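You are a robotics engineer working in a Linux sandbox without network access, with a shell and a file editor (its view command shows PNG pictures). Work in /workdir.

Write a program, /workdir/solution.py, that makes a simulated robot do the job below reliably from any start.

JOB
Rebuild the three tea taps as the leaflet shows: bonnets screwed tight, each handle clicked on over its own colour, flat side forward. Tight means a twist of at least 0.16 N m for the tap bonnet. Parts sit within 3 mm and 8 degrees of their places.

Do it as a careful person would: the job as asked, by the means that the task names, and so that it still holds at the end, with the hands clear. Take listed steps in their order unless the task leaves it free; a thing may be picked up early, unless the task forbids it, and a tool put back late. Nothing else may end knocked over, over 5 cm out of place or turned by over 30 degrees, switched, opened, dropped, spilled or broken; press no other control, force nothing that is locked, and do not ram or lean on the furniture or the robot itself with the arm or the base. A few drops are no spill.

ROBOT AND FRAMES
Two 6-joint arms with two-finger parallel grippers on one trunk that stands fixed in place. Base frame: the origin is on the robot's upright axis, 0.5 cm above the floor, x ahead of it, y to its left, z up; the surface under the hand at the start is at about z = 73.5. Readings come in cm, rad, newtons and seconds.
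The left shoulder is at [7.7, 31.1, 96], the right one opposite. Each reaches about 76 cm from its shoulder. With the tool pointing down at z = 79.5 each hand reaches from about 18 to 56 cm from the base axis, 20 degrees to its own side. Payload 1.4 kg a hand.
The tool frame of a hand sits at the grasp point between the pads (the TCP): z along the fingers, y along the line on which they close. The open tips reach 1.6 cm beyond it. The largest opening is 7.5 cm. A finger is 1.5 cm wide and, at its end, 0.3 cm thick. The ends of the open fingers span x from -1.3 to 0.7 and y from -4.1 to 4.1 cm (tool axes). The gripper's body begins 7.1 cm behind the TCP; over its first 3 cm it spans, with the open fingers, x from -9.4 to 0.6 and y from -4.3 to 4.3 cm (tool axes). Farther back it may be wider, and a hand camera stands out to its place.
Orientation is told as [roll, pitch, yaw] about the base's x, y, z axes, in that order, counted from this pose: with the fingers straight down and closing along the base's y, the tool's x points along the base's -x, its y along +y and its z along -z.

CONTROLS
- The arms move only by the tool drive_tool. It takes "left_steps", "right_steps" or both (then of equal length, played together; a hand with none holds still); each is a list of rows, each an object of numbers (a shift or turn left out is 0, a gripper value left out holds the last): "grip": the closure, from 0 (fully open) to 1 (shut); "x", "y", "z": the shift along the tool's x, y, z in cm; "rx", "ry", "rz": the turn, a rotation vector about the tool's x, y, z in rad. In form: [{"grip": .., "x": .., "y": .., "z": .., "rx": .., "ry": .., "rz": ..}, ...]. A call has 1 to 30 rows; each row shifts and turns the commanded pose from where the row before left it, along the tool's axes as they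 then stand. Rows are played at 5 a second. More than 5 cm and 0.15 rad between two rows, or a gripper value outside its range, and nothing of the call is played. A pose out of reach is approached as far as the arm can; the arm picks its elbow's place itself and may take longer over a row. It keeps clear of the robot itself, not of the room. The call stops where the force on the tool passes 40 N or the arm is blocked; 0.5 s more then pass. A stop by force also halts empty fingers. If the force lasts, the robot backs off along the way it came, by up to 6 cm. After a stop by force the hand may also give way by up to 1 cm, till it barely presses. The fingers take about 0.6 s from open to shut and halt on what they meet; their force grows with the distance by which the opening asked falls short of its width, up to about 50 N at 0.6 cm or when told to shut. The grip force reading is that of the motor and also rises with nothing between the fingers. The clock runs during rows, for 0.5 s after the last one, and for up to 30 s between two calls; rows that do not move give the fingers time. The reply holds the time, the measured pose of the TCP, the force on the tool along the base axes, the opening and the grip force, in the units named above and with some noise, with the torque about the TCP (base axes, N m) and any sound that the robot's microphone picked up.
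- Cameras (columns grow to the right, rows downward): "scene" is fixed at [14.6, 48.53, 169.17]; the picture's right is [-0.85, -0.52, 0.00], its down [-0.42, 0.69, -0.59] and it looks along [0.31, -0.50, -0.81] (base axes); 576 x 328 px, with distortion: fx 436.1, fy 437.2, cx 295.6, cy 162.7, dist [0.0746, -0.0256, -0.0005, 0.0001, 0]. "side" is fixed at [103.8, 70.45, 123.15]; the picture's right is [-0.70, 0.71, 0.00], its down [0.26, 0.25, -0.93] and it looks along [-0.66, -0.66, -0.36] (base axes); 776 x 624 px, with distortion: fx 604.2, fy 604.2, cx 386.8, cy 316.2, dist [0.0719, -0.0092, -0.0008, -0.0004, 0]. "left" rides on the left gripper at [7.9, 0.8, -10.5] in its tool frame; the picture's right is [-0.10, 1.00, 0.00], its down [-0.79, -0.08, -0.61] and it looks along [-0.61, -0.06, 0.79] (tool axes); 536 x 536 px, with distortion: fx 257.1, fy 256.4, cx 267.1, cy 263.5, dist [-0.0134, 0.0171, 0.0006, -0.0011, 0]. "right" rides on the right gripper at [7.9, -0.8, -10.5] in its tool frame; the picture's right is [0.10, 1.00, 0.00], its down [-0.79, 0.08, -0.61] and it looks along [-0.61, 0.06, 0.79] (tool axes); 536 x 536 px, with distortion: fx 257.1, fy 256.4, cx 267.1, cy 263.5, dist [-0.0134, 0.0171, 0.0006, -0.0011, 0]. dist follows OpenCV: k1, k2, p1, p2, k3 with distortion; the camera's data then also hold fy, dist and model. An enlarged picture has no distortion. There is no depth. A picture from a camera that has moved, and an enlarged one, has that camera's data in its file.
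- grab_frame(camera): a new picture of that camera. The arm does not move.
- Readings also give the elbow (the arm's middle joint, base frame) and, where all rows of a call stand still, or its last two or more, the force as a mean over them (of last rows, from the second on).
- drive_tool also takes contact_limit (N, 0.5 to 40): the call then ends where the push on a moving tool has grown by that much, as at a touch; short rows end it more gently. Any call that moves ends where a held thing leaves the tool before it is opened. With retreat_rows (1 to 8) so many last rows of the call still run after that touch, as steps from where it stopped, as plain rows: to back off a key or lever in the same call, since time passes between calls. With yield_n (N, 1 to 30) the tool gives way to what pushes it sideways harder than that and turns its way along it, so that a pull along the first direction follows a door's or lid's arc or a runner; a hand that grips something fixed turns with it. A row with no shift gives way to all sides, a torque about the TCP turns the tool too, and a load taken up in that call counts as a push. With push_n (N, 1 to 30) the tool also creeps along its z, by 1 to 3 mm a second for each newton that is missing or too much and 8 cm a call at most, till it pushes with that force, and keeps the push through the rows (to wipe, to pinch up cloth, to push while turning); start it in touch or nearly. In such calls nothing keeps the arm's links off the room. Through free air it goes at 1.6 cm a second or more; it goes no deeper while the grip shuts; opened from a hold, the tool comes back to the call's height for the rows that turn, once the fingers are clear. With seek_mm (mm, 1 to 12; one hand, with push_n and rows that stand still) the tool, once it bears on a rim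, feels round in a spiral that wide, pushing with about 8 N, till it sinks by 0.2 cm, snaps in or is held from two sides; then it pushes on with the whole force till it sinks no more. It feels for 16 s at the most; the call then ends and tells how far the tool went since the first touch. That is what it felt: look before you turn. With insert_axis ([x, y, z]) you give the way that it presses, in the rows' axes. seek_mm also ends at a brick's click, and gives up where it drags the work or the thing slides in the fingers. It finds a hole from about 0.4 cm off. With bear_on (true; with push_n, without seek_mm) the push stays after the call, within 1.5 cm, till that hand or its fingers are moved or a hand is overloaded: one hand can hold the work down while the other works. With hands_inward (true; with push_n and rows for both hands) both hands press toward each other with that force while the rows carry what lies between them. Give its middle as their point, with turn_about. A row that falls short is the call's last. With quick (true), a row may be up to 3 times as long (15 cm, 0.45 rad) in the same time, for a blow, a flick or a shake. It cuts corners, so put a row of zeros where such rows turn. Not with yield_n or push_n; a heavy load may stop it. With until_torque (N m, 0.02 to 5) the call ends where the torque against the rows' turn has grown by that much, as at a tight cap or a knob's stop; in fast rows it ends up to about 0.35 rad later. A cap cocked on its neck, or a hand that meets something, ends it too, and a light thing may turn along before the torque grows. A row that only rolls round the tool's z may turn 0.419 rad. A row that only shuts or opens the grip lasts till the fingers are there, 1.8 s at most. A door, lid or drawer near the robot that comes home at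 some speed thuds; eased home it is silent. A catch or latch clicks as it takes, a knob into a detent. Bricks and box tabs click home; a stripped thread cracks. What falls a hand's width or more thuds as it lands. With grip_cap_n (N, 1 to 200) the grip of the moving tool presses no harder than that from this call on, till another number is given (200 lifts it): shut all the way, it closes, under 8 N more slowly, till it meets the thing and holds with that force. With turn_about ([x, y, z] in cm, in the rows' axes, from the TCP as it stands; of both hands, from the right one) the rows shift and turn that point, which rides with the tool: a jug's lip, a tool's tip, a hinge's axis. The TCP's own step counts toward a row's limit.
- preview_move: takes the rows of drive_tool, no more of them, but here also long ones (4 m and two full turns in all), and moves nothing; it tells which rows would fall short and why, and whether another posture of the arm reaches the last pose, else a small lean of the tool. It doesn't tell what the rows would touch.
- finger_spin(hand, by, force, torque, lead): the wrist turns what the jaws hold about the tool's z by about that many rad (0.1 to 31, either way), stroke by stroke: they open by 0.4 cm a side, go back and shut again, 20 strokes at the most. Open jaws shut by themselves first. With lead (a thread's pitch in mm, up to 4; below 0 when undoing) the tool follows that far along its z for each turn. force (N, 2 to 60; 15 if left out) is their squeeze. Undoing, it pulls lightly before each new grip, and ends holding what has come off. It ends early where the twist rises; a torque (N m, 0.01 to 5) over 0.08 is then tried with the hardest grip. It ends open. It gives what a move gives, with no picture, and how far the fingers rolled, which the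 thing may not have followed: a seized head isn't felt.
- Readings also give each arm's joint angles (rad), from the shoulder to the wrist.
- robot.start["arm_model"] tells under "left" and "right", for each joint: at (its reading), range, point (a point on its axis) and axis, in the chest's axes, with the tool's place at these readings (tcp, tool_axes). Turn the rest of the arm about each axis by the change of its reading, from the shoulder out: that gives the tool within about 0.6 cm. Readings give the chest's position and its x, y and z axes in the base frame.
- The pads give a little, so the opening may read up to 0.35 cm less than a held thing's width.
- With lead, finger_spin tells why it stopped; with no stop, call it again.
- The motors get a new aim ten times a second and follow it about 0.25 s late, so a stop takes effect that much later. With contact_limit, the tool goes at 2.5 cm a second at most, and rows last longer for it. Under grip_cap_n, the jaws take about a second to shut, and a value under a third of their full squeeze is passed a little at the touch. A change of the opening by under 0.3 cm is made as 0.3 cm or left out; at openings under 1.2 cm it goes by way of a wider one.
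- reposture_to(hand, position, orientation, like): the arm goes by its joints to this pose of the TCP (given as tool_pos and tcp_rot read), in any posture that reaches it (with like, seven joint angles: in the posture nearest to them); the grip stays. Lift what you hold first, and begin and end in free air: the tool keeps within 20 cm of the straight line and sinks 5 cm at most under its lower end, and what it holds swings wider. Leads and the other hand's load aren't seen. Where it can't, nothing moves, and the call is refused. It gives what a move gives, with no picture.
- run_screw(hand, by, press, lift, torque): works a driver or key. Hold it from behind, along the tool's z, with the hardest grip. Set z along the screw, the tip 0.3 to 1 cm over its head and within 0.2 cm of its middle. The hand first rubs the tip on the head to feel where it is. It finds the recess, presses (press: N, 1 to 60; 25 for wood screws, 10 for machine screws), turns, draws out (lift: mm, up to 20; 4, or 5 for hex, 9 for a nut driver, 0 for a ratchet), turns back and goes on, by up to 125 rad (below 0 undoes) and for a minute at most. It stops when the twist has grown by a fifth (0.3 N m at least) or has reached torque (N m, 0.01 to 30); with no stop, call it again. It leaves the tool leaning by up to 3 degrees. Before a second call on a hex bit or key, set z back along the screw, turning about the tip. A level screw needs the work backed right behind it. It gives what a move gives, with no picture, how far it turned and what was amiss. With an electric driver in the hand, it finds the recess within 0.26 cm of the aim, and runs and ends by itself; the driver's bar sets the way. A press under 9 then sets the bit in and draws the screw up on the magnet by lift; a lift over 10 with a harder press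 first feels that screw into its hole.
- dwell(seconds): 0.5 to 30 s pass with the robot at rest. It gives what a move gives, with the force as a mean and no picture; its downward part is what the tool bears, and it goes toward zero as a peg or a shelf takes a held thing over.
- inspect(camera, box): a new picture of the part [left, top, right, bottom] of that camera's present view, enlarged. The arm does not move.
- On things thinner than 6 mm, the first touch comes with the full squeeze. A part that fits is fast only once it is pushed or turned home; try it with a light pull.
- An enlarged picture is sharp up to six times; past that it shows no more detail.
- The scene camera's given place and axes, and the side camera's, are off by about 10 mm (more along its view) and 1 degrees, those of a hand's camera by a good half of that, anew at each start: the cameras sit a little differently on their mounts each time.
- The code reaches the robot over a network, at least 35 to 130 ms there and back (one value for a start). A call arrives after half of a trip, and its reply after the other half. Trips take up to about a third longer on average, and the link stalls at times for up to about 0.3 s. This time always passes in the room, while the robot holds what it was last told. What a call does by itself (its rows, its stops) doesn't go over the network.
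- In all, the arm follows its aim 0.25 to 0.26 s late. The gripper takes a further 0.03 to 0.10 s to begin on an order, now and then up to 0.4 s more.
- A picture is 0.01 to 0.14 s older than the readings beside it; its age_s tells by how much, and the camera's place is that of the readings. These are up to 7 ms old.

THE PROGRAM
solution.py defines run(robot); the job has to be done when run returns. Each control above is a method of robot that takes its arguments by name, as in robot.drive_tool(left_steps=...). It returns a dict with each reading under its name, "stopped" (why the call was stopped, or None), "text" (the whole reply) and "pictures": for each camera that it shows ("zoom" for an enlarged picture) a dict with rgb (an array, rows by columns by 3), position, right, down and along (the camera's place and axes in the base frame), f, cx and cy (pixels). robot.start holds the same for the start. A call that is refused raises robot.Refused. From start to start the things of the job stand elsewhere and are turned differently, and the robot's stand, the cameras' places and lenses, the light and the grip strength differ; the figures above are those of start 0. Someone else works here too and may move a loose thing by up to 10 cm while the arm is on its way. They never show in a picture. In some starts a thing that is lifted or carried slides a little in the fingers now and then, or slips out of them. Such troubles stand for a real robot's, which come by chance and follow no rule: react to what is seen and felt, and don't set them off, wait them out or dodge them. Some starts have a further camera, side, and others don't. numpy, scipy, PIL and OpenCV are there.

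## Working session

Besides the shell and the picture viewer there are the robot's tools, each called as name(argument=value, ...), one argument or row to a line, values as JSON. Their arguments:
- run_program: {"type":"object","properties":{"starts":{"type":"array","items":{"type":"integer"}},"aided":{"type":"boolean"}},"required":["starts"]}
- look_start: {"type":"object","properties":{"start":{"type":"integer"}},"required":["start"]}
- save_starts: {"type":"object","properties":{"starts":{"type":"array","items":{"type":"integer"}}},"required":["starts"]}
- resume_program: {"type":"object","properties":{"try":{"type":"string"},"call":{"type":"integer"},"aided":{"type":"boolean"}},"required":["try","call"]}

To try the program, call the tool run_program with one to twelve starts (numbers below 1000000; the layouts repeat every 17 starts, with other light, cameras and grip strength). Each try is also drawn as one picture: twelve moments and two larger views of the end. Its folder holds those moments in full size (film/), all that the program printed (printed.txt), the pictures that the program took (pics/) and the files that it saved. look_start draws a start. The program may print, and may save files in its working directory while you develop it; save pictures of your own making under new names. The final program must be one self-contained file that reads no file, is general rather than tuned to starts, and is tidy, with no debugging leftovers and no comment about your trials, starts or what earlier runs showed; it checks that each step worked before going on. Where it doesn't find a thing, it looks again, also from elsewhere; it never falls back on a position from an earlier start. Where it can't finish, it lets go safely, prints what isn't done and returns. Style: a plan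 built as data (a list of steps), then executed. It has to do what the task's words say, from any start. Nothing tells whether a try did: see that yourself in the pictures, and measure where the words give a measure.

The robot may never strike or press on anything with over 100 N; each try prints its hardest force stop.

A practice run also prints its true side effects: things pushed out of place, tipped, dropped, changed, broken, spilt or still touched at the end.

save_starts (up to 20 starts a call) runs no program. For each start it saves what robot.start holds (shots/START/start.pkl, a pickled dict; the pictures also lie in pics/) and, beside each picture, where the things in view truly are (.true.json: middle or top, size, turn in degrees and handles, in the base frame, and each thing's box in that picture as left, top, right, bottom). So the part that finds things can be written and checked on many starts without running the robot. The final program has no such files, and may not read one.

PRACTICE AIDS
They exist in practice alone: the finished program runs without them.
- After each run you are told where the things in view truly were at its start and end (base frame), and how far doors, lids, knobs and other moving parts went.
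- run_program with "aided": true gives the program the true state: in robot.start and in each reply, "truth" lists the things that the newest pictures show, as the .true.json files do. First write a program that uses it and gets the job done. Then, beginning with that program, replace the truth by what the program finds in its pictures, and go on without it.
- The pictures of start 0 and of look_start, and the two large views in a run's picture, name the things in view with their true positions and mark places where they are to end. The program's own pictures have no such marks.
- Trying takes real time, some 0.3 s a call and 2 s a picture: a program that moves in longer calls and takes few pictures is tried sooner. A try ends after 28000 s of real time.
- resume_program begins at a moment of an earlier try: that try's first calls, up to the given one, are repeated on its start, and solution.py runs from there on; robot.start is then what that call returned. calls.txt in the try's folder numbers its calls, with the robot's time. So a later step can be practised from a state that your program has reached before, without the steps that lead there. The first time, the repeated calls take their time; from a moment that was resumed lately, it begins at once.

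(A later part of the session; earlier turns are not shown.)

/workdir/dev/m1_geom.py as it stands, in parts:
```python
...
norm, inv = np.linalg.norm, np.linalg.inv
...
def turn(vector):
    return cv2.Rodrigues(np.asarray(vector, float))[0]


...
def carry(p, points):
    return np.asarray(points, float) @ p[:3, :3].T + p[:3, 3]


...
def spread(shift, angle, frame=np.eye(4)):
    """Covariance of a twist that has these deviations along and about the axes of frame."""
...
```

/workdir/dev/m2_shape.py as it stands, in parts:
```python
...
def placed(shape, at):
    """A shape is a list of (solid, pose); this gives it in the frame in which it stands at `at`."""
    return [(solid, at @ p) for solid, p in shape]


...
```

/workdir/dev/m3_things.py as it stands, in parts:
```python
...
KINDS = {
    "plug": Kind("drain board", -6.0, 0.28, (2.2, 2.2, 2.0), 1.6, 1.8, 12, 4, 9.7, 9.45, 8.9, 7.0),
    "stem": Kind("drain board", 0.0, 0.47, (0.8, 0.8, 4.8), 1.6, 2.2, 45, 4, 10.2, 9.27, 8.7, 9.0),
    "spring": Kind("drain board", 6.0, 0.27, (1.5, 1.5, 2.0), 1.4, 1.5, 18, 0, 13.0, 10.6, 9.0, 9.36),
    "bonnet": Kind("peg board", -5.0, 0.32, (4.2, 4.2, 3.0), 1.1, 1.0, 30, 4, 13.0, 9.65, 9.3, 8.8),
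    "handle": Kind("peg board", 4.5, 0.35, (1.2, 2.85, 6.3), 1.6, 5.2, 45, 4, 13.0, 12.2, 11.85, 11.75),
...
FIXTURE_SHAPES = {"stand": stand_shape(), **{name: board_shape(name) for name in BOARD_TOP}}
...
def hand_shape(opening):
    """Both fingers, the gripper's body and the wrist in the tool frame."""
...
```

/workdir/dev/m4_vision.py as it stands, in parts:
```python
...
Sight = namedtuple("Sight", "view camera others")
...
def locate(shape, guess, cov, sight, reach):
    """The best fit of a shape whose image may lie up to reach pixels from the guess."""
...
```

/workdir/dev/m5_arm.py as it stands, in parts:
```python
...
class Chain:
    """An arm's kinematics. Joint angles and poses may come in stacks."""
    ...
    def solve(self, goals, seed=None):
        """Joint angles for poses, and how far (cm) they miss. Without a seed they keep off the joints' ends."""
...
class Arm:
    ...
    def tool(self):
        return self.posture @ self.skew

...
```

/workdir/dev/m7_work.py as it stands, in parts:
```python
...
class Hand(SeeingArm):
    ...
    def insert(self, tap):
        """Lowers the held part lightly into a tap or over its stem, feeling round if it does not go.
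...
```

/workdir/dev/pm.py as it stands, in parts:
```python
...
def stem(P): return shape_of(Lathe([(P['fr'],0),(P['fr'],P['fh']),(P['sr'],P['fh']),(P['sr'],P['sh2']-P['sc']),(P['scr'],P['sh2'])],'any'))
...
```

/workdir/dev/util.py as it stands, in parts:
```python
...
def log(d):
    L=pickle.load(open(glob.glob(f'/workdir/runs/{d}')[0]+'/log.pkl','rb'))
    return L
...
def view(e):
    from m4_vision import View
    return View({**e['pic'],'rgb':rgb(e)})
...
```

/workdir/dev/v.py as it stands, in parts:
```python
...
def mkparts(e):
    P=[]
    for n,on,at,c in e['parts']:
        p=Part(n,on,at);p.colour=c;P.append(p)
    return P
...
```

```bash
cd /workdir && cat dev/drift.py dev/entry.py dev/build.py dev/sub.py; ls; ls runs 2>/dev/null | tail -15; cat dev/devlog.py
```

```text
"""drift.py GLOB: median of aim-read in the tool frame over stretches of calls"""
import sys;sys.path.insert(0,'/workdir/dev')
from v import *
np.set_printoptions(precision=1,suppress=True,linewidth=250)
for d in sorted(glob.glob('/workdir/runs/'+sys.argv[1])):
    L=log(d.split('/')[-1])
    for side in ('left','right'):
        M=[(i,e) for i,e in enumerate(L) if e['kind']=='move' and e['side']==side]
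        o=[]
        for k in range(0,min(len(M)-30,700),int(sys.argv[2])):
            X=[]
            for i,e in M[k:k+int(sys.argv[2])]:
                r=e['read'][:3,3]-(6,30*(1 if side=='left' else -1),0);X.append((e['aim']-e['read'])[:3,3]@turn(UP*np.arctan2(r[1],r[0])))
            o.append('%d:%d,%d,%d'%(M[k][0],*np.round(np.median(X,0)*10)))
        print(d[-3:],side[0],*o)
"""entry.py GLOB..: lateral errors (radial, tangential) when a spring passes the stem's tip"""
import sys;sys.path.insert(0,'/workdir/dev')
from v import *
import re
R=[];RL=[]
for d in sorted(sum([glob.glob('/workdir/runs/'+g) for g in sys.argv[1:]],[])):
    L=log(d.split('/')[-1]);T=open(d+'/out.txt').read().split('\n');name=None;seq=[]
    for l in T:
        m=re.match(r' +examine (\d+) (\w+) (left|right)',l)
        if m: name,pic,seq=m[2],int(m[1]),[]
        m=re.match(r' +(?:lower|dip) (\d+) \d+ \[(.*?)\]',l)
        if m: seq.append((int(m[1]),np.array(m[2].split(),float)))
        if 'LOWERED' in l and name=='spring' and len(seq)>1:
            e=L[pic];i=seq[0][0];P=lambda k:carry(L[k]['read']@L[i]['skew'],(-.1,0,1.25))
            pad=P(i-1);rad=pad-(6,30*(1 if e['side']=='left' else -1),0);Ry=turn(np.array([0,0,1.])*np.arctan2(rad[1],rad[0]))
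            def tr(k,n):
                X=[t for t in (L[k].get('truth') or L[k].get('r',{}).get('truth') or []) if n in t['name'] and norm((pad-t['centre'])*(1,1,.3))<3.5]
                return np.array(X[0]['centre']) if X else np.full(3,np.nan)
            b0=seq[0][1]-(P(i)-P(i-1))
            R.append(dict(run=d[-12:],i=i,b=[b0@Ry]+[s@Ry for _,s in seq[:3]],t=[(tr(k,'spring')-tr(i-1,'stem'))@Ry for k in (i-1,i,i+1)],play=(tr(i-1,'stem')-tr(i-1,'plug'))@Ry,ok=float(l.split()[-1])<11,dq=[(L[k]['q']-[m for m in L[:k] if m['kind']=='move'][-1]['q'])*1e3 for k in (i,i+1)]))
            seq=[]
np.set_printoptions(precision=2,suppress=True,linewidth=200)
print(len(R),'stuck',sum(not r['ok'] for r in R))
G=[r for r in R]
for k in range(3): B=np.array([r['b'][k] for r in G]);X=np.array([r['t'][k] for r in G]);print(k,'believed',B.mean(0),B.std(0),'true',np.nanmean(X,0),np.nanstd(X,0),'diff',np.nanmean(X-B,0),np.nanstd(X-B,0))
print('play',np.nanmean([r['play'] for r in R],0),np.nanstd([r['play'] for r in R],0))
for k in range(2):print('dq',np.mean([r['dq'][k] for r in R],0),np.std([r['dq'][k] for r in R],0))
for r in R:
    if not r['ok']: print(r['run'],r['i'],'b',*r['b'][:2],'t',*r['t'][:2],'play',r['play'][:2])
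"""python3 dev/build.py [final | dev | experiment.py] [RUN CALL]: joins the modules into solution.py (with RUN CALL: for resume_program)"""
import sys,glob,re,pickle,base64
D='/workdir/dev/';mode=sys.argv[1] if len(sys.argv)>1 else 'dev'
out=[]
for f in sorted(glob.glob(D+'m[0-9]*.py')):
    L=[l for l in open(f).read().split('\n') if not re.match(r'from m\d\w* import \*',l)]
    if mode=='final': L=[l for l in L if not l.endswith('#dev')]
    out.append('\n'.join(L).strip('\n'))
    if mode!='final' and f.endswith('m1_geom.py'): out.append(open(D+'devlog.py').read())
if mode not in('final','dev'): out.append(open(D+mode).read())
if len(sys.argv)>2:
    s=pickle.load(open(f'/workdir/runs/{sys.argv[2]}/snaps.pkl','rb'))[int(sys.argv[3])]
    out.append('import base64\nRESUME=_pk.loads(base64.b64decode(%r))'%base64.b64encode(s))
if mode!='final': out.append('''_run=run
class _Proxy:
    def __init__(s,r,start): s._r=r;s.start=start
    def __getattr__(s,k): return getattr(s._r,k)
def run(robot):
    import traceback
    if RESUME:
        st=RESUME[3]
        for p in st['pictures'].values(): p['rgb']=np.zeros(p['rgb'],np.uint8)
        robot=_Proxy(robot,st)
    try: _run(robot)
    except (Exception,Budget): say(traceback.format_exc());print(traceback.format_exc()[-600:])
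    finally: save_log()''')
open('/workdir/solution.py','w').write('\n\n\n'.join(out)+'\n')
compile(open('/workdir/solution.py').read(),'solution.py','exec')
def sub(f,a,b,n=1):
    f='/workdir/dev/'+f;s=open(f).read();assert a in s,(f,a);open(f,'w').write(s.replace(a,b,n))
def cut(f,a,b,new):
    p='/workdir/dev/'+f;s=open(p).read();i=s.index(a);j=s.index(b,i) if b else len(s);open(p,'w').write(s[:i]+new+s[j:])
dev
mont.py
pics
runs
shots
solution.py
start0
t.py
tmp
030_start309
030_start310
030_start311
031_start312
031_start313
031_start314
031_start315
031_start316
031_start317
031_start318
031_start319
031_start320
031_start321
031_start322
031_start323
import pickle as _pk, time as _tm
np.set_printoptions(precision=2, suppress=True, linewidth=200)
LOG = []
BUDGET = 2800
SNAPS = {}
RESUME = None
def say(*a):
    open('out.txt', 'a').write(' '.join('%.2f' % x if isinstance(x, (float, np.floating)) else str(x) for x in a) + '\n')
class Budget(BaseException): pass
def note_move(arm, reply):
    if not hasattr(arm, 'aim'): return
    if len(LOG) > BUDGET: raise Budget()
    r = {a: b for a, b in reply.items() if a not in ('pictures', 'text')}
    LOG.append(dict(kind='move', side=arm.side, aim=arm.aim, read=arm.posture, skew=arm.skew, q=arm.angles, sag=arm.sag, r=r))
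    if r.get('heard') or r['stopped']: say('   !!', len(LOG) - 1, r['time'], r['stopped'], r.get('heard'))
def _pack(reply):
    p = dict(list(reply['pictures'].values())[0]); p['rgb'] = cv2.imencode('.jpg', np.asarray(p['rgb']), [cv2.IMWRITE_JPEG_QUALITY, 95, cv2.IMWRITE_JPEG_SAMPLING_FACTOR, cv2.IMWRITE_JPEG_SAMPLING_FACTOR_444])[1]
    return p
def note_pic(arm, reply, **k):
    LOG.append(dict(kind='pic', side=arm.side, pic=_pack(reply), read=arm.posture, skew=arm.skew, w=arm.opening, truth=reply.get('truth'), **k))
def save_log():
    _pk.dump(LOG, open('log.pkl', 'wb')); _pk.dump(SNAPS, open('snaps.pkl', 'wb'))
    say('END calls', len(LOG), 'cpu', _tm.process_time())
def note_fit(what, fit):
    next(e for e in LOG[::-1] if e['kind'] == 'pic')['fits'].append((what, fit.pose, fit.support))
def true_near(part, at):
    T = [t for t in next(e for e in LOG[::-1] if e['kind'] == 'pic')['truth'] or [] if part.name in t['name']]
    if not T: return ''
    c = carry(at, part.middle); t = min(T, key=lambda t: norm(c - t['centre']))
    return 'TRUE %s tilt %s yaw %s d %s' % (t['centre'], t['tilt'], t['yaw'], (c - t['centre']).round(1))
def note_step(job, step, attempt):
    say('STEP', PLAN.index(step), 'call', len(LOG), *step, 'attempt', attempt)
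    SNAPS[len(LOG)] = _pk.dumps((PLAN.index(step), [dict(vars(p)) for p in job.parts], [{k: v for k, v in vars(h).items() if k not in ('robot', 'parts', 'wide', 'chain')} for h in job.hands],
        {k: ({c: {**p, 'rgb': np.shape(p['rgb'])} for c, p in v.items()} if k == 'pictures' else v) for k, v in job.robot.start.items()}))
def dev_skip(job, step):
    global RESUME
    if not RESUME: return False
    if PLAN.index(step) < RESUME[0]: return True
    for p, d in zip(job.parts, RESUME[1]): vars(p).update(d)
    for h, d in zip(job.hands, RESUME[2]): vars(h).update(d)
    RESUME = None
def dev_scene(job):
    for h in job.hands: h.park(); h.stand_at(16, 54, 100, 65, 0)
    for cam in ('scene', 'side'):
        if cam not in job.robot.start['pictures']: continue
        v = View(job.robot.start['pictures'][cam])
        for y in (-30, 0, 30):
            px = v.project(carry(inv(v.stated), [(x, y + d, 74) for x in (30, 72) for d in (-17, 17)]))
            r = job.robot.inspect(camera=cam, box=[int(e) for e in (*np.maximum(px.min(0), 0), *np.minimum(px.max(0), v.size))])
            LOG.append(dict(kind='scene', cam=cam, y=y, pic=_pack(r), truth=r.get('truth'), places=dict(job.hands[0].places), parts=[(p.name, p.on, p.at, p.colour) for p in job.parts]))
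    say('SCENE', len(LOG) - 1)
    for h in job.hands: h.stand_at(30, 33, 97, 0, 20)
def dev_lost(job, part):
    if not getattr(part, 'noted', 0):
        part.noted = 1; say('LOST', part.name, part.at[:3, 3]); dev_scene(job)
        for h in job.hands:
            for spot in ((38, 26, 96, 0, 10), (36, 6, 96, -10, 10)):
                h.stand_at(*spot, 0); h.look('stand')
            h.park()
    return False
```

```bash
cd /workdir && ls runs/031_start314; head -c 1500 runs/031_start314/calls.txt; cat dev/v.py | head -40; python3 dev/drift.py '031_start31[2-7]' 60
```

```text
calls.txt
film
film.png
log.pkl
out.txt
pics
printed.txt
snaps.pkl
solution.py
1 4.3 s drive_tool
2 4.4 s inspect
3 7.2 s drive_tool
4 10.0 s drive_tool
5 10.1 s inspect
6 17.6 s drive_tool
7 17.7 s inspect
8 22.0 s drive_tool
9 24.9 s drive_tool
10 24.9 s inspect
11 29.5 s drive_tool
12 29.6 s inspect
13 30.0 s inspect
14 39.6 s drive_tool
15 39.8 s inspect
16 41.2 s drive_tool
17 42.1 s drive_tool
18 42.9 s drive_tool
19 43.7 s drive_tool
20 43.8 s inspect
21 44.3 s inspect
22 45.9 s drive_tool
23 46.7 s drive_tool
24 47.5 s drive_tool
25 47.6 s inspect
26 48.7 s drive_tool
27 50.7 s drive_tool
28 51.9 s dwell
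29 53.9 s drive_tool
30 59.8 s drive_tool
31 59.9 s inspect
32 60.5 s inspect
33 62.1 s drive_tool
34 62.9 s drive_tool
35 63.8 s drive_tool
36 64.6 s drive_tool
37 65.5 s drive_tool
38 65.6 s inspect
39 66.2 s inspect
40 67.3 s drive_tool
41 68.2 s drive_tool
42 69.0 s drive_tool
43 69.8 s drive_tool
44 70.6 s drive_tool
45 71.4 s drive_tool
46 72.2 s drive_tool
47 73.1 s drive_tool
48 74.0 s drive_tool
49 74.1 s inspect
50 75.2 s drive_tool
51 75.4 s inspect
52 76.8 s drive_tool
53 78.7 s drive_tool
54 78.8 s inspect
55 79.3 s inspect
56 86.8 s drive_tool
57 90.4 s drive_tool
58 90.6 s inspect
59 92.2 s drive_tool
60 92.3 s inspect
61 92.8 s inspect
62 93.9 s drive_tool
63 94.9 s drive_tool
64 97.1 s drive_tool
65 98.0 s drive_tool
66 99.0 s drive_tool
67 99.8 s drive_tool
68 103.0 s drive_tool
69 109.7 s drive_tool
70 110.5 s drive_tool
71 110.6 s inspect
72 111.1 s inspect
73 128.6 s drive_tool
74 129.4 s drive_tool
75 133.1 s drive_tool
76 """v.py run idx... [-h H] [-c cols] [-n]: pictures of a log with their fits"""
import sys;sys.path.insert(0,'/workdir/dev')
from util import *
from m4_vision import *
def mkparts(e):
    P=[]
    for n,on,at,c in e['parts']:
        p=Part(n,on,at);p.colour=c;P.append(p)
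    return P
def draw(e,plain=False):
    v=view(e);im=v.rgb.copy();tool=e['read']@e['skew'];cam=tool@e['mount'];P=mkparts(e)
    H=placed(hand_shape(round(e['w'],1)),tool)
    for what,at,sup in ([] if plain else e['fits']):
        sh=P[what].shape if isinstance(what,int) else FIXTURE_SHAPES[what]+[s for p in P if p.on==what for s in placed(p.shape,p.at)]
        overlay(v,sh,at,cam,H,im=im,spacing=7)
    if not plain: overlay(v,hand_shape(e['w']),tool,cam,col=(255,255,0),im=im,spacing=9)
    return im
if __name__=='__main__':
    a=sys.argv[1:];o={}
    for k in('-h','-c'):
        if k in a: i=a.index(k);o[k]=int(a[i+1]);del a[i:i+2]
    plain='-n' in a;a=[x for x in a if x!='-n']
    ims=[];lab=[]
    for x in a:
        if '_' in x: L=log(x);continue
        i=int(x)
        while L[i]['kind']!='pic': i+=1
        ims.append(draw(L[i],plain));lab.append(i)
    show(ims,cols=o.get('-c',4),labels=lab,h=o.get('-h',360))
312 l 0:0,0,-3 132:-1,0,-11 205:0,0,-9 286:1,1,-3 381:2,0,-1 479:0,1,-4 605:1,1,-1 673:-1,2,-1 791:0,1,0 859:0,2,-1
312 r 4:0,0,-1 543:0,-2,-2 928:-1,-1,-4 1000:-1,-1,-3 1069:-1,0,-1 1184:-1,-2,1 1274:-1,-1,0
313 l 0:0,0,-1 139:-2,-1,-12 211:-2,-2,-12 285:-1,-1,-3 379:-1,-2,-6 459:-2,-1,-8 618:-2,-1,-4 687:-3,0,-3 808:-3,-1,-4 876:-3,1,-4 944:-3,0,-2
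313 r 2:0,-1,0 570:1,1,-7 796:0,2,-5 1041:-1,2,-5 1109:-2,1,-4 1182:0,1,-3 1307:-1,1,-4
314 l 0:0,0,1 150:-2,-1,-8 228:-4,-2,-11 301:-3,-2,-3 383:-2,1,3 462:-3,-2,-1 541:-3,-3,4 614:-3,0,3 684:-3,-1,5 764:60,-15,-243 835:67,257,-314 903:52,346,-377
314 r 2:1,-2,1 1033:2,0,4 1259:3,-2,3 1335:2,-1,2 1402:3,0,2 1470:3,0,1 1538:7,3,5 1614:6,-2,9 1689:5,0,7 1762:6,-1,9 1844:6,-2,8 1918:6,2,8
315 l 0:0,0,-4 141:-2,2,-10 214:-47,1,-68 282:-1,0,-5 369:-1,-1,-3 450:-1,2,-3 537:-2,3,-6 680:-2,0,-6 748:-2,-1,-3
315 r 4:1,2,-1 612:0,2,-5 844:-2,1,-6 918:-1,0,-4 985:0,1,-5 1058:-2,1,-5 1131:-2,0,-5 1200:0,0,-3 1312:0,0,-3 1398:0,-1,-4
316 l 0:0,-1,-2 102:-3,0,-8 177:-4,-2,-14 252:-1,-2,-7 339:0,-2,-1 419:0,0,1 1067:-1,0,0 1372:-1,0,-4 1456:-1,1,-2 1579:-1,2,-5 1647:0,0,-1
316 r 2:-5,0,-14 528:-10,2,-13 602:-14,8,-15 677:-15,5,-19 751:-6,1,-6 837:0,0,0 970:0,0,0 1192:0,1,0 1504:0,2,-4 1744:-1,2,-1 1810:-1,4,0 1880:0,1,1
317 l 0:1,-1,-3 94:0,1,-7 178:-16,-1,-37 252:0,-1,-11 330:1,-1,-7 416:1,-1,-4 508:1,-1,-7 634:2,1,-6 702:1,3,-6 770:3,0,-4
317 r 2:0,1,-3 813:0,2,-3 888:-1,2,-3 956:-1,2,-2 1036:-1,2,-4 1105:0,3,-4 1181:0,4,-4 1310:0,2,-2
```

```bash
cd /workdir && grep -h REGAIN runs/0{29,30,31}*/out.txt | head -20; cat dev/x8.py; cat dev/x9.py | head -30; grep -c . runs/031_start312/out.txt; sed -n '/STEP 10 /,/STEP 11 /p' runs/031_start312/out.txt | cut -c1-170
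```

```text
   REGAIN 640 [ 0.01 -0.04 -0.   -0.    0.    0.  ]
   REGAIN 2075 [ 0.05  0.01  0.23 -0.06  0.28 -0.01]
   REGAIN 865 [-0.09  0.03 -0.03 -0.03 -0.06 -0.05]
   REGAIN 763 [0.04 0.02 0.04 0.05 0.06 0.1 ]
   REGAIN 225 [-0.18 -0.24 -0.05  0.65 -0.28  0.34]
   REGAIN 626 [-0.17 -0.03 -0.01  0.   -0.23 -0.  ]
   REGAIN 996 [-0.   -0.08  0.02  0.24  0.14 -0.08]
# experiment: spring and bonnet put on and taken off again and again
BUDGET = 2700
PLAN[:] = [s for s in PLAN if s.part in (None, 'plug', 'stem')] + [Step('cycle', 'spring', None)]
def cycle(self, *_):
    live = list(TAPS)
    def once(name, tap):
        hand = self.fetch(name, tap, [tap])
        part, seated = hand.held, hand.insert(tap)
        if name == 'spring':
            self.part_in('stem', tap).sprung = True
            hand.ease_down(seated, self.part_in('stem', tap))
        else: hand.relax()
        hand.leave_in(tap)
        return part.sits and self.part_in('stem', tap).sits
    for tap in ('red', 'yellow', 'green'):
        for n in range(12):
            say('STEP', 99, 'call', len(LOG), 'fit spring', tap, 'attempt 0')
            try: ok = once('spring', tap)
            except Trouble as t:
                say('TROUBLE', len(LOG) - 1, t); ok = any(h.held for h in self.hands)
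                for h in self.hands: h.back_off()
            say('CYC', tap, n, ok)
            if not ok: break
        if any(h.held for h in self.hands): self.clear_hands()
        elif ok:
            with contextlib.suppress(Trouble):
                hand = self.fetch('bonnet', tap, [tap])
                for n in range(6):
                    say('STEP', 99, 'call', len(LOG), 'fit bonnet', tap, 'attempt 0')
                    hand.insert(tap)
                    if n < 5: hand.go(raised(hand.tool, 4.5), step=0.3)
                hand.relax(); hand.leave_in(tap)
            if any(h.held for h in self.hands): self.clear_hands()
Job.cycle = cycle
Job.survey = functools.cache(Job.survey)
# experiment: where does the arm meet the robot's body
def run(robot):
    arm = Arm(robot, 'left'); rng = np.random.default_rng(int(abs(robot.start['left_tool_pos'][0]) * 1000 + abs(robot.start['left_tool_pos'][1]) * 100))
    start = pose((36, 22, 90), tool_rotation(0, 20 * DEG))
    arm.follow(arm.arc(arm.tool, start)); out = []
    while len(out) < 500:
        goal = pose((rng.uniform(16, 38), rng.uniform(-12, 40), rng.uniform(75, 80)), tool_rotation(rng.uniform(-180, 180) * DEG, rng.uniform(-75, 75) * DEG))
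        if np.isinf(arm.chain.strain(goal)): continue
        way = arm.arc(arm.aim, goal); way = way[::-1][::max(1, len(way) // 5)][::-1]
        rows, at = [], arm.aim
        for p in way:
            rows.append(dict(zip(("x", "y", "z", "rx", "ry", "rz"), to_twist(inv(at) @ p).tolist()))); at = p
        try: r = robot.preview_move(left_steps=rows)
        except robot.Refused as e: r = dict(text='REFUSED ' + str(e))
        out.append((goal, arm.chain.solve(goal)[0], r['text']))
    _pk.dump(out, open('probe.pkl', 'wb'))
1032
STEP 10 call 332 fit spring green attempt 0
   EASIEST left 7 33 0 0.70
   look 333 drain board 0.53 367 shift [ 0.06 -0.18  0.3 ] [-0.32  0.29  0.17]
   look 335 drain board 0.55 383 shift [-0.04 -0.05 -0.02] [-0.06 -0.02  0.01]
   servo miss [-0.05 -0.04  0.05]
   examine 336 spring drain board 0.50 314 moved [0.   0.03 0.01] [0.27 0.15 0.48] alt 0 TRUE [51.8, 31.5, 76.1] tilt 0 yaw -70.0 d [ 0.2 -0.   0.2]
   look 338 drain board 0.53 395 shift [ 0.02 -0.   -0.01] [-0.05  0.13 -0.02]
   servo miss [-0.05 -0.   -0.02]
   closed 341 1.45 [0.03 0.01 0.06]
   look 344 stand 0.63 248 shift [-0.14 -0.24  0.38] [-0.72 -0.76 -0.29]
   examine 345 spring left 0.56 312 moved [-0.08  0.09  0.09] [ 0.1  -0.22  0.04] alt 0 TRUE [49.1, -9.3, 90.6] tilt 0 yaw -137.0 d [-0.3 -0.9  0.7]
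   look 349 stand 0.66 297 shift [ 0.05 -0.11  0.13] [ 0.04 -0.1   0.09]
   servo miss [-0.03 -0.13  0.03]
   examine 350 spring left 0.56 317 moved [-0.01  0.01  0.01] [ 0.03 -0.03 -0.01] alt 0 TRUE [49.1, -9.5, 88.2] tilt 0 yaw -137.0 d [-0.3 -1.   0.9]
      lower 352 0 [ 0.21 -0.1   3.  ] [-3.1  2.7 -0.8] 1.45 0
      lower 353 0 [0.01 0.06 2.46] [ 0.9 -0.8  0.2] 1.45 0
      lower 354 0 [ 0.12 -0.05  2.33] [ 3.1 -2.3  0.6] 1.45 0
      lower 355 0 [0.02 0.04 1.81] [ 2.  -1.5  0.3] 1.45 0
      lower 356 0 [0.02 0.04 1.56] [ 2.5 -1.6  0.4] 1.45 0
      lower 357 0 [ 0.08 -0.01  1.35] [-0.6  0.5  0.3] 1.45 0
      lower 358 0 [0.06 0.01 0.93] [ 1.7 -1.1  0.2] 1.45 0
      lower 359 0 [0.02 0.05 0.56] [ 0.5 -0.7  0.2] 1.45 0
      lower 360 0 [ 0.1  -0.04  0.52] [ 1.2 -0.2  0.8] 1.45 0
      lower 361 0 [ 0.1  -0.07 -0.01] [ 0.7 -0.3  1. ] 1.45 0.20
   LOWERED -0.03 0 10.18
   examine 362 spring left 0.46 151 moved [ 0.05 -0.05 -0.02] [-1.03 -1.12  0.  ] alt 0 TRUE [49.3, -9.6, 85.1] tilt 1 yaw -138.0 d [-0.3 -1.1  0.7]
   look 363 stand 0.63 360 shift [-0.02 -0.05 -0.12] [0.11 0.15 0.11]
      ease [ 0.04  0.04 -0.02] 0.06
   examine 366 spring left 0.37 199 moved [ 0.03  0.   -0.21] [-0.18 -0.5  -0.08] alt 0 TRUE [49.1, -9.6, 84.2] tilt 1 yaw -138.0 d [-0.2 -1.   0.5]
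      SWAY 367 [ 0.04  0.04 -0.01] 0.25 TRUE [49.1, -9.6, 84.5] tilt 0 yaw -108.0 d [-0.3 -1.   0.6]
   look 368 stand 0.58 394 shift [-0.04  0.03  0.  ] [ 0.16 -0.02  0.1 ]
   look 371 stand 0.66 311 shift [-0.02 -0.03  0.12] [-0.15 -0.1  -0.13]
   examine 372 spring stand 0.49 148 moved [-0.04 -0.03  0.13] [ 1.32  0.99 -8.45] alt 0 TRUE [49.1, -9.6, 84.2] tilt 0 yaw -138.0 d [-0.3 -1.1  0.7]
   NOW [0.05 0.01 9.26] 1 -58
   examine 373 stem stand 0.74 100 moved [ 0.01 -0.04 -0.02] [ 0.26  0.23 -0.  ] alt 0 TRUE [49.1, -9.6, 84.5] tilt 0 yaw -108.0 d [-0.3 -1.   0.8]
   NOW [0.03 0.05 9.03] 0 -20
STEP 11 call 374 fit spring yellow attempt 0
```

```bash
cd /workdir && python3 dev/rec.py 031_start316 2>&1 | cut -c1-200 | head -90; grep -h SWAY runs/031_start316/out.txt | head
```

```text
== 316
376 fit spring g: thud412 <440 a part did not stay> ?ste [2@456 .61 99°] r3/73/2.0 r3/73/2.0 <496 stem has moved fingers> <523 stem has moved fingers> LAY1.4/99/0 r3/68/1.1 <771 stem does not go> <832
      SWAY 433 [-0.02  0.09  0.01] 0.80 TRUE [50.9, -3.6, 85.5] tilt 0 yaw -132.0 d [-0.3 -9.8  0.3]
      SWAY 1409 [-0.02 -0.01 -0.05] 0.32 TRUE [50.9, -3.6, 85.5] tilt 0 yaw -128.0 d [ 0.1 -0.2  0.1]
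      SWAY 1468 [-0.01 -0.02 -0.04] 0.30 TRUE [51.3, 5.9, 85.5] tilt 0 yaw -121.0 d [ 0.1 -0.2 -0.1]
```

```bash
cd /workdir && cat > dev/entry2.py <<'EOF'
"""entry2.py GLOB..: lateral errors (radial, tangential) at entry, all kinds"""
import sys;sys.path.insert(0,'/workdir/dev')
from v import *
import re,collections
R=collections.defaultdict(list)
for d in sorted(sum([glob.glob('/workdir/runs/'+g) for g in sys.argv[1:]],[])):
    L=log(d.split('/')[-1]);T=open(d+'/out.txt').read().split('\n');name=None;seq=[]
    TR=lambda k:(L[k].get('truth') or L[k].get('r',{}).get('truth') or [])
    PL=np.array([t['centre'] for k in range(len(L)) for t in TR(k) if 'plug' in t['name'] and t['tilt']<2 and 80<t['centre'][2]<82.7 and k>330])
    for l in T:
        m=re.match(r' +examine (\d+) (\w+) (left|right)',l)
        if m: name,pic,seq=m[2],int(m[1]),[]
        m=re.match(r' +(?:lower|dip) (\d+) \d+ \[(.*?)\]',l)
        if m: seq.append((int(m[1]),np.array(m[2].split(),float)))
        if 'LOWERED' in l and len(seq)>1:
            e=L[pic];i=seq[0][0]
            at=[p[2] for p in L[i+len(seq)]['parts'] if p[1]==e['side']][0] if 'parts' in L[i+len(seq)] else None
            P=lambda k:carry(L[k]['read']@L[i]['skew'],(-.1,0,1.25))
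            pad=P(i-1);rad=pad-(6,30*(1 if e['side']=='left' else -1),0);Ry=turn(np.array([0,0,1.])*np.arctan2(rad[1],rad[0]))
            def tr(k,n):
                X=[t for t in TR(k) if n in t['name'] and norm((pad-t['centre'])*(1,1,.3))<3.5]
                return np.array(X[0]['centre']) if X else np.full(3,np.nan)
            ax=np.median(PL[norm((PL-pad)[:,:2],axis=1)<3],0) if name in('plug','stem') else tr(i-1,'stem')
            b0=seq[0][1]-(P(i)-P(i-1));nud=np.r_[np.array(l.split()[1:3],float),0]
            R[name].append(dict(run=d[-12:],i=i,b=[b0@Ry+nud]+[s@Ry+nud for _,s in seq[:3]],t=[(tr(k,name)-ax)@Ry for k in (i-1,i,i+1)],ok=float(l.split()[-1])<KINDS[name].entered+(2.4 if name=='stem' else .3)))
            seq=[]
np.set_printoptions(precision=2,suppress=True,linewidth=200)
for name,G in R.items():
  print(name,len(G),'stuck',sum(not r['ok'] for r in G))
  for k in range(3): B=np.array([r['b'][k] for r in G]);X=np.array([r['t'][k] for r in G]);print(k,'believed',B.mean(0),B.std(0),'true',np.nanmean(X,0),np.nanstd(X,0),'diff',np.nanmean(X-B,0)[:2],np.nanstd(X-B,0)[:2])
  for r in G:
    if not r['ok'] and name!='spring': print('  ',r['run'],r['i'],'b',*r['b'][:2],'t',*r['t'][:2])
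EOF
OMP_NUM_THREADS=1 python3 dev/entry2.py '030*' '031*' 2>&1 | grep -v Warn | head -60
```

```text
Traceback (most recent call last):
  File "/workdir/dev/entry2.py", line 23, in <module>
    ax=np.median(PL[norm((PL-pad)[:,:2],axis=1)<3],0) if name in('plug','stem') else tr(i-1,'stem')
                          ~~^~~~
ValueError: operands could not be broadcast together with shapes (0,) (3,) 
```

```bash
cd /workdir && sed -i "s/^    for l in T:$/    if not len(PL): continue\n    for l in T:/; s/80<t\['centre'\]\[2\]<82.7 and k>330/79.5<t['centre'][2]<83 and k>330/" dev/entry2.py && OMP_NUM_THREADS=1 python3 dev/entry2.py '030*' '031*' 2>&1 | grep -v Warn | head -60; sed -n '/STEP 10 call 376/,/STEP 11 /p' runs/031_start316/out.txt | grep -v "look\|servo\|lower" | cut -c1-175 | head -70
```

```text
  return _methods._mean(a, axis=axis, dtype=dtype,
  ret = um.true_divide(
plug 75 stuck 0
0 believed [-0.06  0.    1.07] [0.05 0.06 0.09] true [-0.09  0.01  3.14] [0.08 0.08 0.12] diff [-0.04  0.01] [0.07 0.05]
1 believed [0.02 0.   0.86] [0.09 0.06 0.17] true [-0.01  0.01  2.96] [0.12 0.08 0.18] diff [-0.03  0.  ] [0.07 0.05]
2 believed [-0.   -0.    0.59] [0.07 0.05 0.18] true [-0.04  0.    2.7 ] [0.09 0.08 0.2 ] diff [-0.04  0.  ] [0.06 0.06]
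stem 155 stuck 0
0 believed [-0.04  0.02  1.74] [0.05 0.06 0.09] true [-0.05  0.02  5.09] [0.08 0.07 1.07] diff [-0.01 -0.  ] [0.06 0.05]
1 believed [0.02 0.02 1.54] [0.09 0.05 0.16] true [0.02 0.01 4.93] [0.11 0.07 1.07] diff [-0.   -0.01] [0.06 0.05]
2 believed [-0.    0.01  1.26] [0.08 0.05 0.2 ] true [-0.    0.02  4.65] [0.11 0.07 1.09] diff [-0.    0.01] [0.06 0.05]
spring 76 stuck 6
0 believed [-0.03  0.01  3.2 ] [0.08 0.06 0.09] true [ 0.01 -0.    3.76] [0.11 0.07 0.1 ] diff [ 0.04 -0.02] [0.09 0.05]
1 believed [0.03 0.02 3.  ] [0.12 0.06 0.18] true [0.06 0.   3.57] [0.14 0.08 0.18] diff [ 0.03 -0.01] [0.08 0.05]
2 believed [0.02 0.02 2.74] [0.13 0.05 0.24] true [0.06 0.01 3.33] [0.17 0.07 0.21] diff [ 0.04 -0.01] [0.09 0.05]
bonnet 68 stuck 0
0 believed [-0.05 -0.02  4.13] [0.05 0.05 0.09] true [-0.03 -0.02  4.26] [0.08 0.09 0.1 ] diff [ 0.01 -0.01] [0.06 0.06]
1 believed [-0.03 -0.01  3.81] [0.12 0.05 0.21] true [-0.02 -0.01  3.95] [0.13 0.08 0.22] diff [ 0.01 -0.  ] [0.06 0.06]
2 believed [-0.04 -0.01  3.5 ] [0.11 0.05 0.29] true [-0.04 -0.03  3.67] [0.13 0.07 0.29] diff [ 0.01 -0.02] [0.06 0.06]
handle 70 stuck 2
0 believed [-0.03 -0.01  1.59] [0.07 0.06 0.1 ] true [-0.09 -0.01  6.  ] [0.09 0.09 0.13] diff [-0.05  0.01] [0.07 0.06]
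1 believed [-0.01 -0.01  1.35] [0.12 0.07 0.22] true [-0.05 -0.01  5.77] [0.14 0.08 0.23] diff [-0.05  0.  ] [0.07 0.06]
2 believed [ 0.03 -0.01  1.08] [0.1  0.06 0.29] true [-0.01 -0.01  5.51] [0.12 0.08 0.31] diff [-0.04  0.  ] [0.07 0.06]
   030_start311 1442 b [0.04 0.   1.74] [0.22 0.1  1.72] t [-0.09  0.04  6.2 ] [0.17 0.15 6.1 ]
   030_start311 1478 b [0.13 0.01 1.78] [0.22 0.01 1.85] t [0.13 0.05 6.2 ] [0.22 0.01 6.2 ]
STEP 10 call 376 fit spring green attempt 0
   EASIEST left 7 43 0 0.83
   examine 381 spring drain board 0.52 301 moved [-0.04  0.02  0.04] [-0.02 -0.33 -0.11] alt 0 TRUE [62.8, 21.9, 77.1] tilt 0 yaw -102.0 d [ 0.3 -0.  -0. ]
   closed 400 1.48 [ 0.01  0.03 -0.01]
   examine 404 spring left 0.50 300 moved [-0.03  0.   -0.06] [-0.14  0.81 -0.02] alt 0 TRUE [50.5, -13.1, 91.4] tilt 1 yaw -142.0 d [ 0.2 -0.2  0.2]
   examine 409 spring left 0.49 299 moved [-0.03  0.04  0.02] [-0.89  0.09 -0.07] alt 0 TRUE [50.5, -13.1, 89.1] tilt 1 yaw -142.0 d [ 0.1 -0.1  0.4]
   !! 412 466.60 None thud
   LOWERED -0.03 0 10.00
   examine 422 spring left 0.53 284 moved [-0.1   0.12  0.2 ] [3.74 3.31 0.16] alt 0 TRUE [50.4, -12.7, 86.1] tilt 5 yaw -141.0 d [ 0.  -0.2  0.3]
      ease [-0.01  0.06 -0.25] 0.10
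      ease [ 0.07 -0.06  0.35] 0.49
      ease [0.01 0.13 0.13] 0.23
      ease [-0.03  0.05 -0.04] 0.20
   examine 432 spring left 0.46 217 moved [ 0.02 -0.05  0.03] [-2.09 -1.26 -0.13] alt 0 TRUE [50.5, -13.1, 85.2] tilt 1 yaw -141.0 d [ 0.  -0.3  0.3]
      SWAY 433 [-0.02  0.09  0.01] 0.80 TRUE [50.9, -3.6, 85.5] tilt 0 yaw -132.0 d [-0.3 -9.8  0.3]
   examine 439 spring stand 0.48 158 moved [ 0.07 -0.02 -0.34] [3.07 2.41 8.4 ] alt 0 TRUE [50.5, -13.1, 84.9] tilt 0 yaw -143.0 d [-0.1 -0.5  0.4]
   NOW [0.02 0.06 9.  ] 1 -41
   examine 440 stem stand 0.20 85 moved [-0.09 -0.56  0.68] [ 8.68 -3.82 59.9 ] alt 7 TRUE [50.9, -3.6, 85.5] tilt 0 yaw -132.0 d [ -0.7 -10.5   1.1]
TROUBLE 440 a part did not stay in the green tap
STEP 10 call 441 fit spring green attempt 1
   SEARCH stem [-0.1  -9.46  9.01]
   examine 450 stem stand 0.43 54 moved [-0.8  -0.85 -0.52] [-10.48 -30.1   59.79] alt 37 TRUE [50.9, -3.6, 85.5] tilt 0 yaw -132.0 d [ -1.1 -11.   -0.6]
   SCAN 453 0.34 98 [ 6.4 -4.5  0.5]
   SCAN 456 0.61 99 [ 0.3 -0.5 -0.1]
   examine 457 stem stand 0.65 108 moved [-0.06 -0.02  0.12] [-0.19 -0.02  0.02] alt 0 TRUE [42.4, -8.5, 75.6] tilt 99 yaw 15.0 d [ 0.2 -0.5  0. ]
   EASIEST right 3 73 -10 2.05
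   EASIEST right 3 73 -10 2.05
   examine 462 stem stand 0.64 206 moved [ 0.01  0.01 -0.11] [0.26 0.04 0.08] alt 0 TRUE [42.4, -8.5, 75.6] tilt 99 yaw 15.0 d [ 0.  -0.7 -0. ]
   closed 472 0.63 [-0.04 -0.05  0.48]
   examine 477 stem right 0.54 157 moved [ 0.02 -0.   -0.03] [-0.01 -0.29 -0.02] alt 0 TRUE [50.2, -14.0, 89.9] tilt 3 yaw -59.0 d [ 0.3 -0.  -0.6]
   examine 496 stem right 0.65 138 moved [-0.01 -0.02  0.  ] [-0.65  0.41 -0.03] alt 0 TRUE [51.2, -12.9, 88.3] tilt 2 yaw -58.0 d [ 0.3 -0.  -0.7]
TROUBLE 496 the stem has moved in the fingers
STEP 10 call 497 fit spring green attempt 2
   examine 504 stem right 0.58 154 moved [0.02 0.02 0.01] [-0.02 -0.03  0.02] alt 0 TRUE [49.8, -13.4, 88.0] tilt 3 yaw -69.0 d [ 0.4 -0.  -0.6]
   examine 523 stem right 0.57 110 moved [-0.24 -0.17  0.06] [-6.94  9.61 -0.04] alt 3 TRUE [50.5, -13.2, 87.7] tilt 11 yaw -66.0 d [ 0.4 -0.  -0.7]
TROUBLE 523 the stem has moved in the fingers
STEP 10 call 524 fit spring green attempt 3
   examine 529 stem right 0.52 174 moved [-0.01 -0.01  0.  ] [-0.17  0.24 -0.  ] alt 0 TRUE [50.1, -13.6, 91.2] tilt 14 yaw -67.0 d [ 0.4 -0.  -0.6]
   LAY 1.48 99 0
   examine 537 stem peg board 0.67 202 moved [ 0.07 -0.04 -0.1 ] [-0.06 -1.89 -0.36] alt 0 TRUE [31.2, -16.8, 75.6] tilt 99 yaw -88.0 d [-0.3 -0.3  0.3]
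   EASIEST right 3 68 0 1.12
   examine 546 stem peg board 0.65 192 moved [ 0.67  0.22 -1.02] [-0.28 -3.95 -2.69] alt 3 TRUE [31.2, -16.8, 75.6] tilt 99 yaw -88.0 d [-0.  -0.   0.3]
   closed 556 0.70 [-0.11 -0.13  0.38]
   examine 560 stem right 0.54 158 moved [-0.04 -0.05 -0.26] [-1.39  1.03  0.02] alt 0 TRUE [50.2, -13.6, 88.3] tilt 5 yaw -56.0 d [ 0.3  0.  -0.5]
   examine 579 stem right 0.64 142 moved [-0.01 -0.02 -0.  ] [-0.08  0.02 -0.01] alt 0 TRUE [51.4, -12.9, 88.3] tilt 3 yaw -54.0 d [ 0.2 -0.  -0.7]
   LOWERED -0.03 0 11.68
   examine 585 stem right 0.63 146 moved [-0. -0. -0.] [ 0.05 -0.06 -0.  ] alt 0 TRUE [51.5, -12.9, 88.3] tilt 3 yaw -54.0 d [ 0.3 -0.  -0.7]
   examine 605 stem right 0.54 87 moved [0.16 0.16 0.06] [ 4.66 -3.01  0.14] alt 2 TRUE [50.8, -13.0, 87.6] tilt 2 yaw -54.0 d [ 0.4  0.1 -0.5]
   LOWERED -0.15 0 11.07
   examine 611 stem right 0.40 138 moved [0.02 0.01 0.01] [-2.01  1.2  -0.07] alt 0 TRUE [51.0, -13.3, 87.6] tilt 4 yaw -54.0 d [ 0.4  0.1 -0.5]
   examine 631 stem right 0.41 131 moved [-0.   -0.02  0.01] [-2.48  1.39 -0.07] alt 0 TRUE [51.0, -13.2, 87.6] tilt 4 yaw -54.0 d [ 0.3  0.2 -0.6]
   LOWERED 0 0 11.08
   examine 637 stem right 0.41 108 moved [-0.   -0.03  0.01] [-2.26  1.47 -0.1 ] alt 0 TRUE [51.0, -13.1, 87.6] tilt 4 yaw -54.0 d [ 0.3  0.1 -0.6]
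   examine 657 stem right 0.36 79 moved [ 0.06  0.09 -1.15] [ 2.67 -1.58  0.12] alt 5 TRUE [51.0, -12.9, 87.6] tilt 4 yaw -54.0 d [ 0.3  0.3 -1.7]
   LOWERED 0.13 0 11.05
   examine 663 stem right 0.46 85 moved [ 0.09  0.09 -1.42] [-0.06 -0.02  0.05] alt 5 TRUE [51.0, -12.9, 87.6] tilt 4 yaw -54.0 d [ 0.4  0.3 -2. ]
   examine 683 stem right 0.37 119 moved [-0.02 -0.03  0.  ] [-2.48  1.56 -0.08] alt 0 TRUE [50.9, -12.9, 87.7] tilt 4 yaw -54.0 d [ 0.3  0.1 -0.6]
   LOWERED -0.05 0.13 11.12
   examine 689 stem right 0.37 117 moved [-0.01 -0.03  0.  ] [-2.51  1.53 -0.08] alt 0 TRUE [50.9, -12.9, 87.7] tilt 4 yaw -54.0 d [ 0.3  0.1 -0.6]
   examine 709 stem right 0.34 86 moved [ 0.02  0.07 -1.1 ] [ 1.93 -0.03  0.08] alt 5 TRUE [51.0, -13.1, 87.6] tilt 4 yaw -54.0 d [ 0.3  0.2 -1.7]
   LOWERED -0.05 -0.13 11.07
   examine 715 stem right 0.42 88 moved [ 0.03  0.07 -1.37] [-0.67  1.74  0.02] alt 5 TRUE [51.0, -13.1, 87.6] tilt 4 yaw -54.0 d [ 0.3  0.2 -1.9]
   examine 735 stem right 0.39 131 moved [-0.04 -0.06 -0.  ] [-2.58  1.64 -0.09] alt 0 TRUE [50.9, -13.3, 87.7] tilt 4 yaw -54.0 d [ 0.2  0.1 -0.6]
   LOWERED -0.28 0 11.14
   examine 741 stem right 0.42 106 moved [ 0.   -0.04 -1.51] [-5.42  4.06 -0.19] alt 5 TRUE [50.9, -13.3, 87.7] tilt 4 yaw -54.0 d [ 0.3  0.2 -2.1]
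   examine 761 stem right 0.49 87 moved [ 0.07  0.06 -1.38] [-3.37  2.08 -0.05] alt 5 TRUE [51.0, -12.9, 87.5] tilt 4 yaw -54.0 d [ 0.4  0.2 -1.9]
   LOWERED 0.26 0 10.30
   examine 767 stem right 0.41 113 moved [ 0.13  0.14 -0.15] [ 3.14 -3.39 -0.05] alt 0 TRUE [49.9, -12.6, 88.0] tilt 1 yaw -53.0 d [ 0.6  0.4 -2. ]
   examine 771 spring stand 0.16 228 moved [-0.13  0.09  0.02] [-0.32 -1.24  8.32] alt 0 TRUE [50.1, -13.2, 84.9] tilt 50 yaw -80.0 d [ 0.8  0.4 -0.5]
   NOW [0.02 0.06 9.  ] 1 -41
```

```bash
cd /workdir && cat dev/snap.py; grep -n "Fit\b" -A8 dev/m4_vision.py | sed -n 1,30p; cat > dev/swsup.py <<'EOF'
import sys;sys.path.insert(0,'/workdir/dev')
from snap import *
import re
out=[]
for d in sorted(glob.glob('/workdir/runs/'+sys.argv[1])):
    run=d.split('/')[-1];L=log(run)
    for l in open(d+'/out.txt'):
        if 'SWAY' not in l: continue
        i=int(l.split()[1]);e=L[i];P=mkparts(e);tool=e['read']@e['skew'];cam=tool@e['mount']
        idx,seen,_=e['fits'][-1];stem=P[idx]
        sh=sum([placed(FIXTURE_SHAPES[n],a) for n,a in e['places'].items()],[])+sum([placed(p.shape,(tool if p.on==e['side'] else e['places'][p.on])@p.at) for p in P if p is not stem and (p.on==e['side'] or p.on in e['places'])],[])+placed(hand_shape(round(e['w'],1)),tool)
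        f=locate(stem.shape,seen,spread(0.02,0.04),Sight(view(e),cam,sh),12)
        out.append((round(float(f.support),2),int(f.count),run[-3:],i))
print(sorted(out)[:20],np.median([o[0] for o in out]),len(out))
EOF
OMP_NUM_THREADS=1 python3 dev/swsup.py '03[01]*'
```

```text
"""job_at(run, call): the job as it stood at a step's start; hand_at(run, idx): the hand as it stood at a logged picture"""
import sys,pickle;sys.path.insert(0,'/workdir');sys.path.insert(0,'/workdir/dev')
import solution as S
from solution import *
import util
S.say=lambda *a:None;S.note_fit=lambda *a:None;S.true_near=lambda *a:''
class R: pass
def job_at(run,call=0):
    s=pickle.loads(pickle.load(open(f'/workdir/runs/{run}/snaps.pkl','rb'))[call]);r=R();r.start=s[3]
    for p in r.start['pictures'].values(): p['rgb']=np.zeros(p['rgb'],np.uint8)
    job=Job(r)
    for p,d in zip(job.parts,s[1]): d.pop('kind',0);vars(p).update(d)
    for h,d in zip(job.hands,s[2]): vars(h).update(d);h.park=lambda:None
    return job
def hand_at(run,i,L=None):
    e=(L or util.log(run))[i];job=job_at(run);h=job.hands[e['side']=='right']
    h.posture,h.skew,h.mount,h.places,h.opening=e['read'],e['skew'],e['mount'],dict(e['places']),e['w']
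    for p,(n,on,at,c) in zip(job.parts,e['parts']):
        p.on,p.at,p.colour=on,at,c
        p.tap=next((t for t in TAPS if on=='stand' and norm(at[:2,3]-(0,TAPS[t]))<1.5 and at[2,3]>6),None)
    v=util.view(e);v.__class__=S.View;h.picture=lambda *a:v
    return job,h,e
8:class Fit(namedtuple("Fit", "pose support count")):
9-    """A shape's pose, the share of its edges that the picture shows there, and how many points they have."""
10-
11-    @property
12-    def merit(self):
13-        return self.support * min(self.count / 60, 1)
14-
15-
16-class View:
--
89:            return Fit(guess, 0.0, 0)
90-        offsets, scores = (np.vstack(part) for part in zip(*(t.peaks(int(3 * blur + 4)) for t in traces)))
91-        jacobian = np.vstack([t.jacobian for t in traces])
92-        gone, step = to_twist(inv(guess) @ at), np.zeros(6)
93-        for width in np.linspace(1.2, 0.8, 6) * blur:
94-            weights = scores * np.exp(-0.5 * ((offsets - (jacobian @ step)[:, None]) / width) ** 2)
95-            total = weights.sum(1)
96-            target = (weights * offsets).sum(1) / (total + 1e-9)
97-            trust = total / (total + 0.3) / (1.5 * width) ** 2
--
102:    return Fit(at, float((scores * near).max(1).mean()), len(jacobian))
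103-
104-
105-def slide(shape, guess, sight, reach, best=3):
106-    """Poses that best overlay the picture when the shape's image slides by up to reach pixels."""
107-    trace = Trace(shape, guess, sight, 6)
108-    if len(trace.pixels) < 8:
109-        return []
110-    pick = slice(None, None, 1 + len(trace.pixels) // 400)Traceback (most recent call last):
  File "/workdir/dev/swsup.py", line 5, in <module>
    for d in sorted(glob.glob('/workdir/runs/'+sys.argv[1])):
                    ^^^^
NameError: name 'glob' is not defined. Did you forget to import 'glob'?
```

```bash
cd /workdir && sed -i 's/^from snap import \*/from v import */' dev/swsup.py && OMP_NUM_THREADS=1 python3 dev/swsup.py '03[01]*'
```

```text
[(0.33, 68, '316', 433), (0.41, 66, '313', 422), (0.44, 69, '301', 482), (0.5, 62, '322', 422), (0.55, 70, '307', 529), (0.57, 69, '305', 441), (0.57, 78, '311', 434), (0.59, 71, '304', 636), (0.6, 70, '308', 400), (0.61, 66, '300', 385), (0.63, 68, '302', 552), (0.67, 64, '317', 438), (0.67, 64, '323', 405), (0.69, 81, '318', 426), (0.7, 78, '301', 534), (0.72, 71, '319', 433), (0.72, 86, '302', 602), (0.74, 68, '306', 430), (0.74, 74, '317', 566), (0.74, 78, '314', 1194)] 0.82 74
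```

```bash
cd /workdir && cat > dev/oor2.py <<'EOF'
"""oor2.py GLOB..: out of reach replies"""
import sys;sys.path.insert(0,'/workdir/dev')
from v import *
from m5_arm import Chain
import pickle
np.set_printoptions(precision=2,suppress=True,linewidth=200)
for d in sorted(sum([glob.glob('/workdir/runs/'+g) for g in sys.argv[1:]],[])):
    L=log(d.split('/')[-1]);st=pickle.loads(pickle.load(open(d+'/snaps.pkl','rb'))[0])[3];C={s:Chain(st,s) for s in('left','right')};last=-99;n=0
    for i,e in enumerate(L):
        if e['kind']!='move': continue
        K=[k for k in e['r'] if 'out of reach' in k]
        if K:
            n+=1
            if i-last>12 and n<40:
                c=C[e['side']];qa,miss=c.solve(e['aim'],e['q'])
                print(d[-3:],i,e['side'],e['r'][K[0]],'pos',e['read'][:3,3],'q',e['q'],'qaim',qa,'miss %.2f'%miss)
            last=i
    if n: print(d[-3:],'total',n)
print(C['left'].range)
EOF
OMP_NUM_THREADS=1 python3 dev/oor2.py '030*' '031*' | cut -c1-330
```

```text
314 760 left row 1 (row 1: the arm can't take that pose from this posture; short by 0.4 cm and 0.0 rad) pos [50.56 -3.45 98.68] q [ 0.64  1.01  0.32  1.26  1.5  -0.2 ] qaim [ 0.66  0.79  0.89  0.97  1.58 -0.03] miss 0.00
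314 total 109
[[-2.58 -1.54  0.03 -1.54  0.03 -2.06]
 [ 3.02  2.06  3.05  1.54  3.11  2.06]]
```

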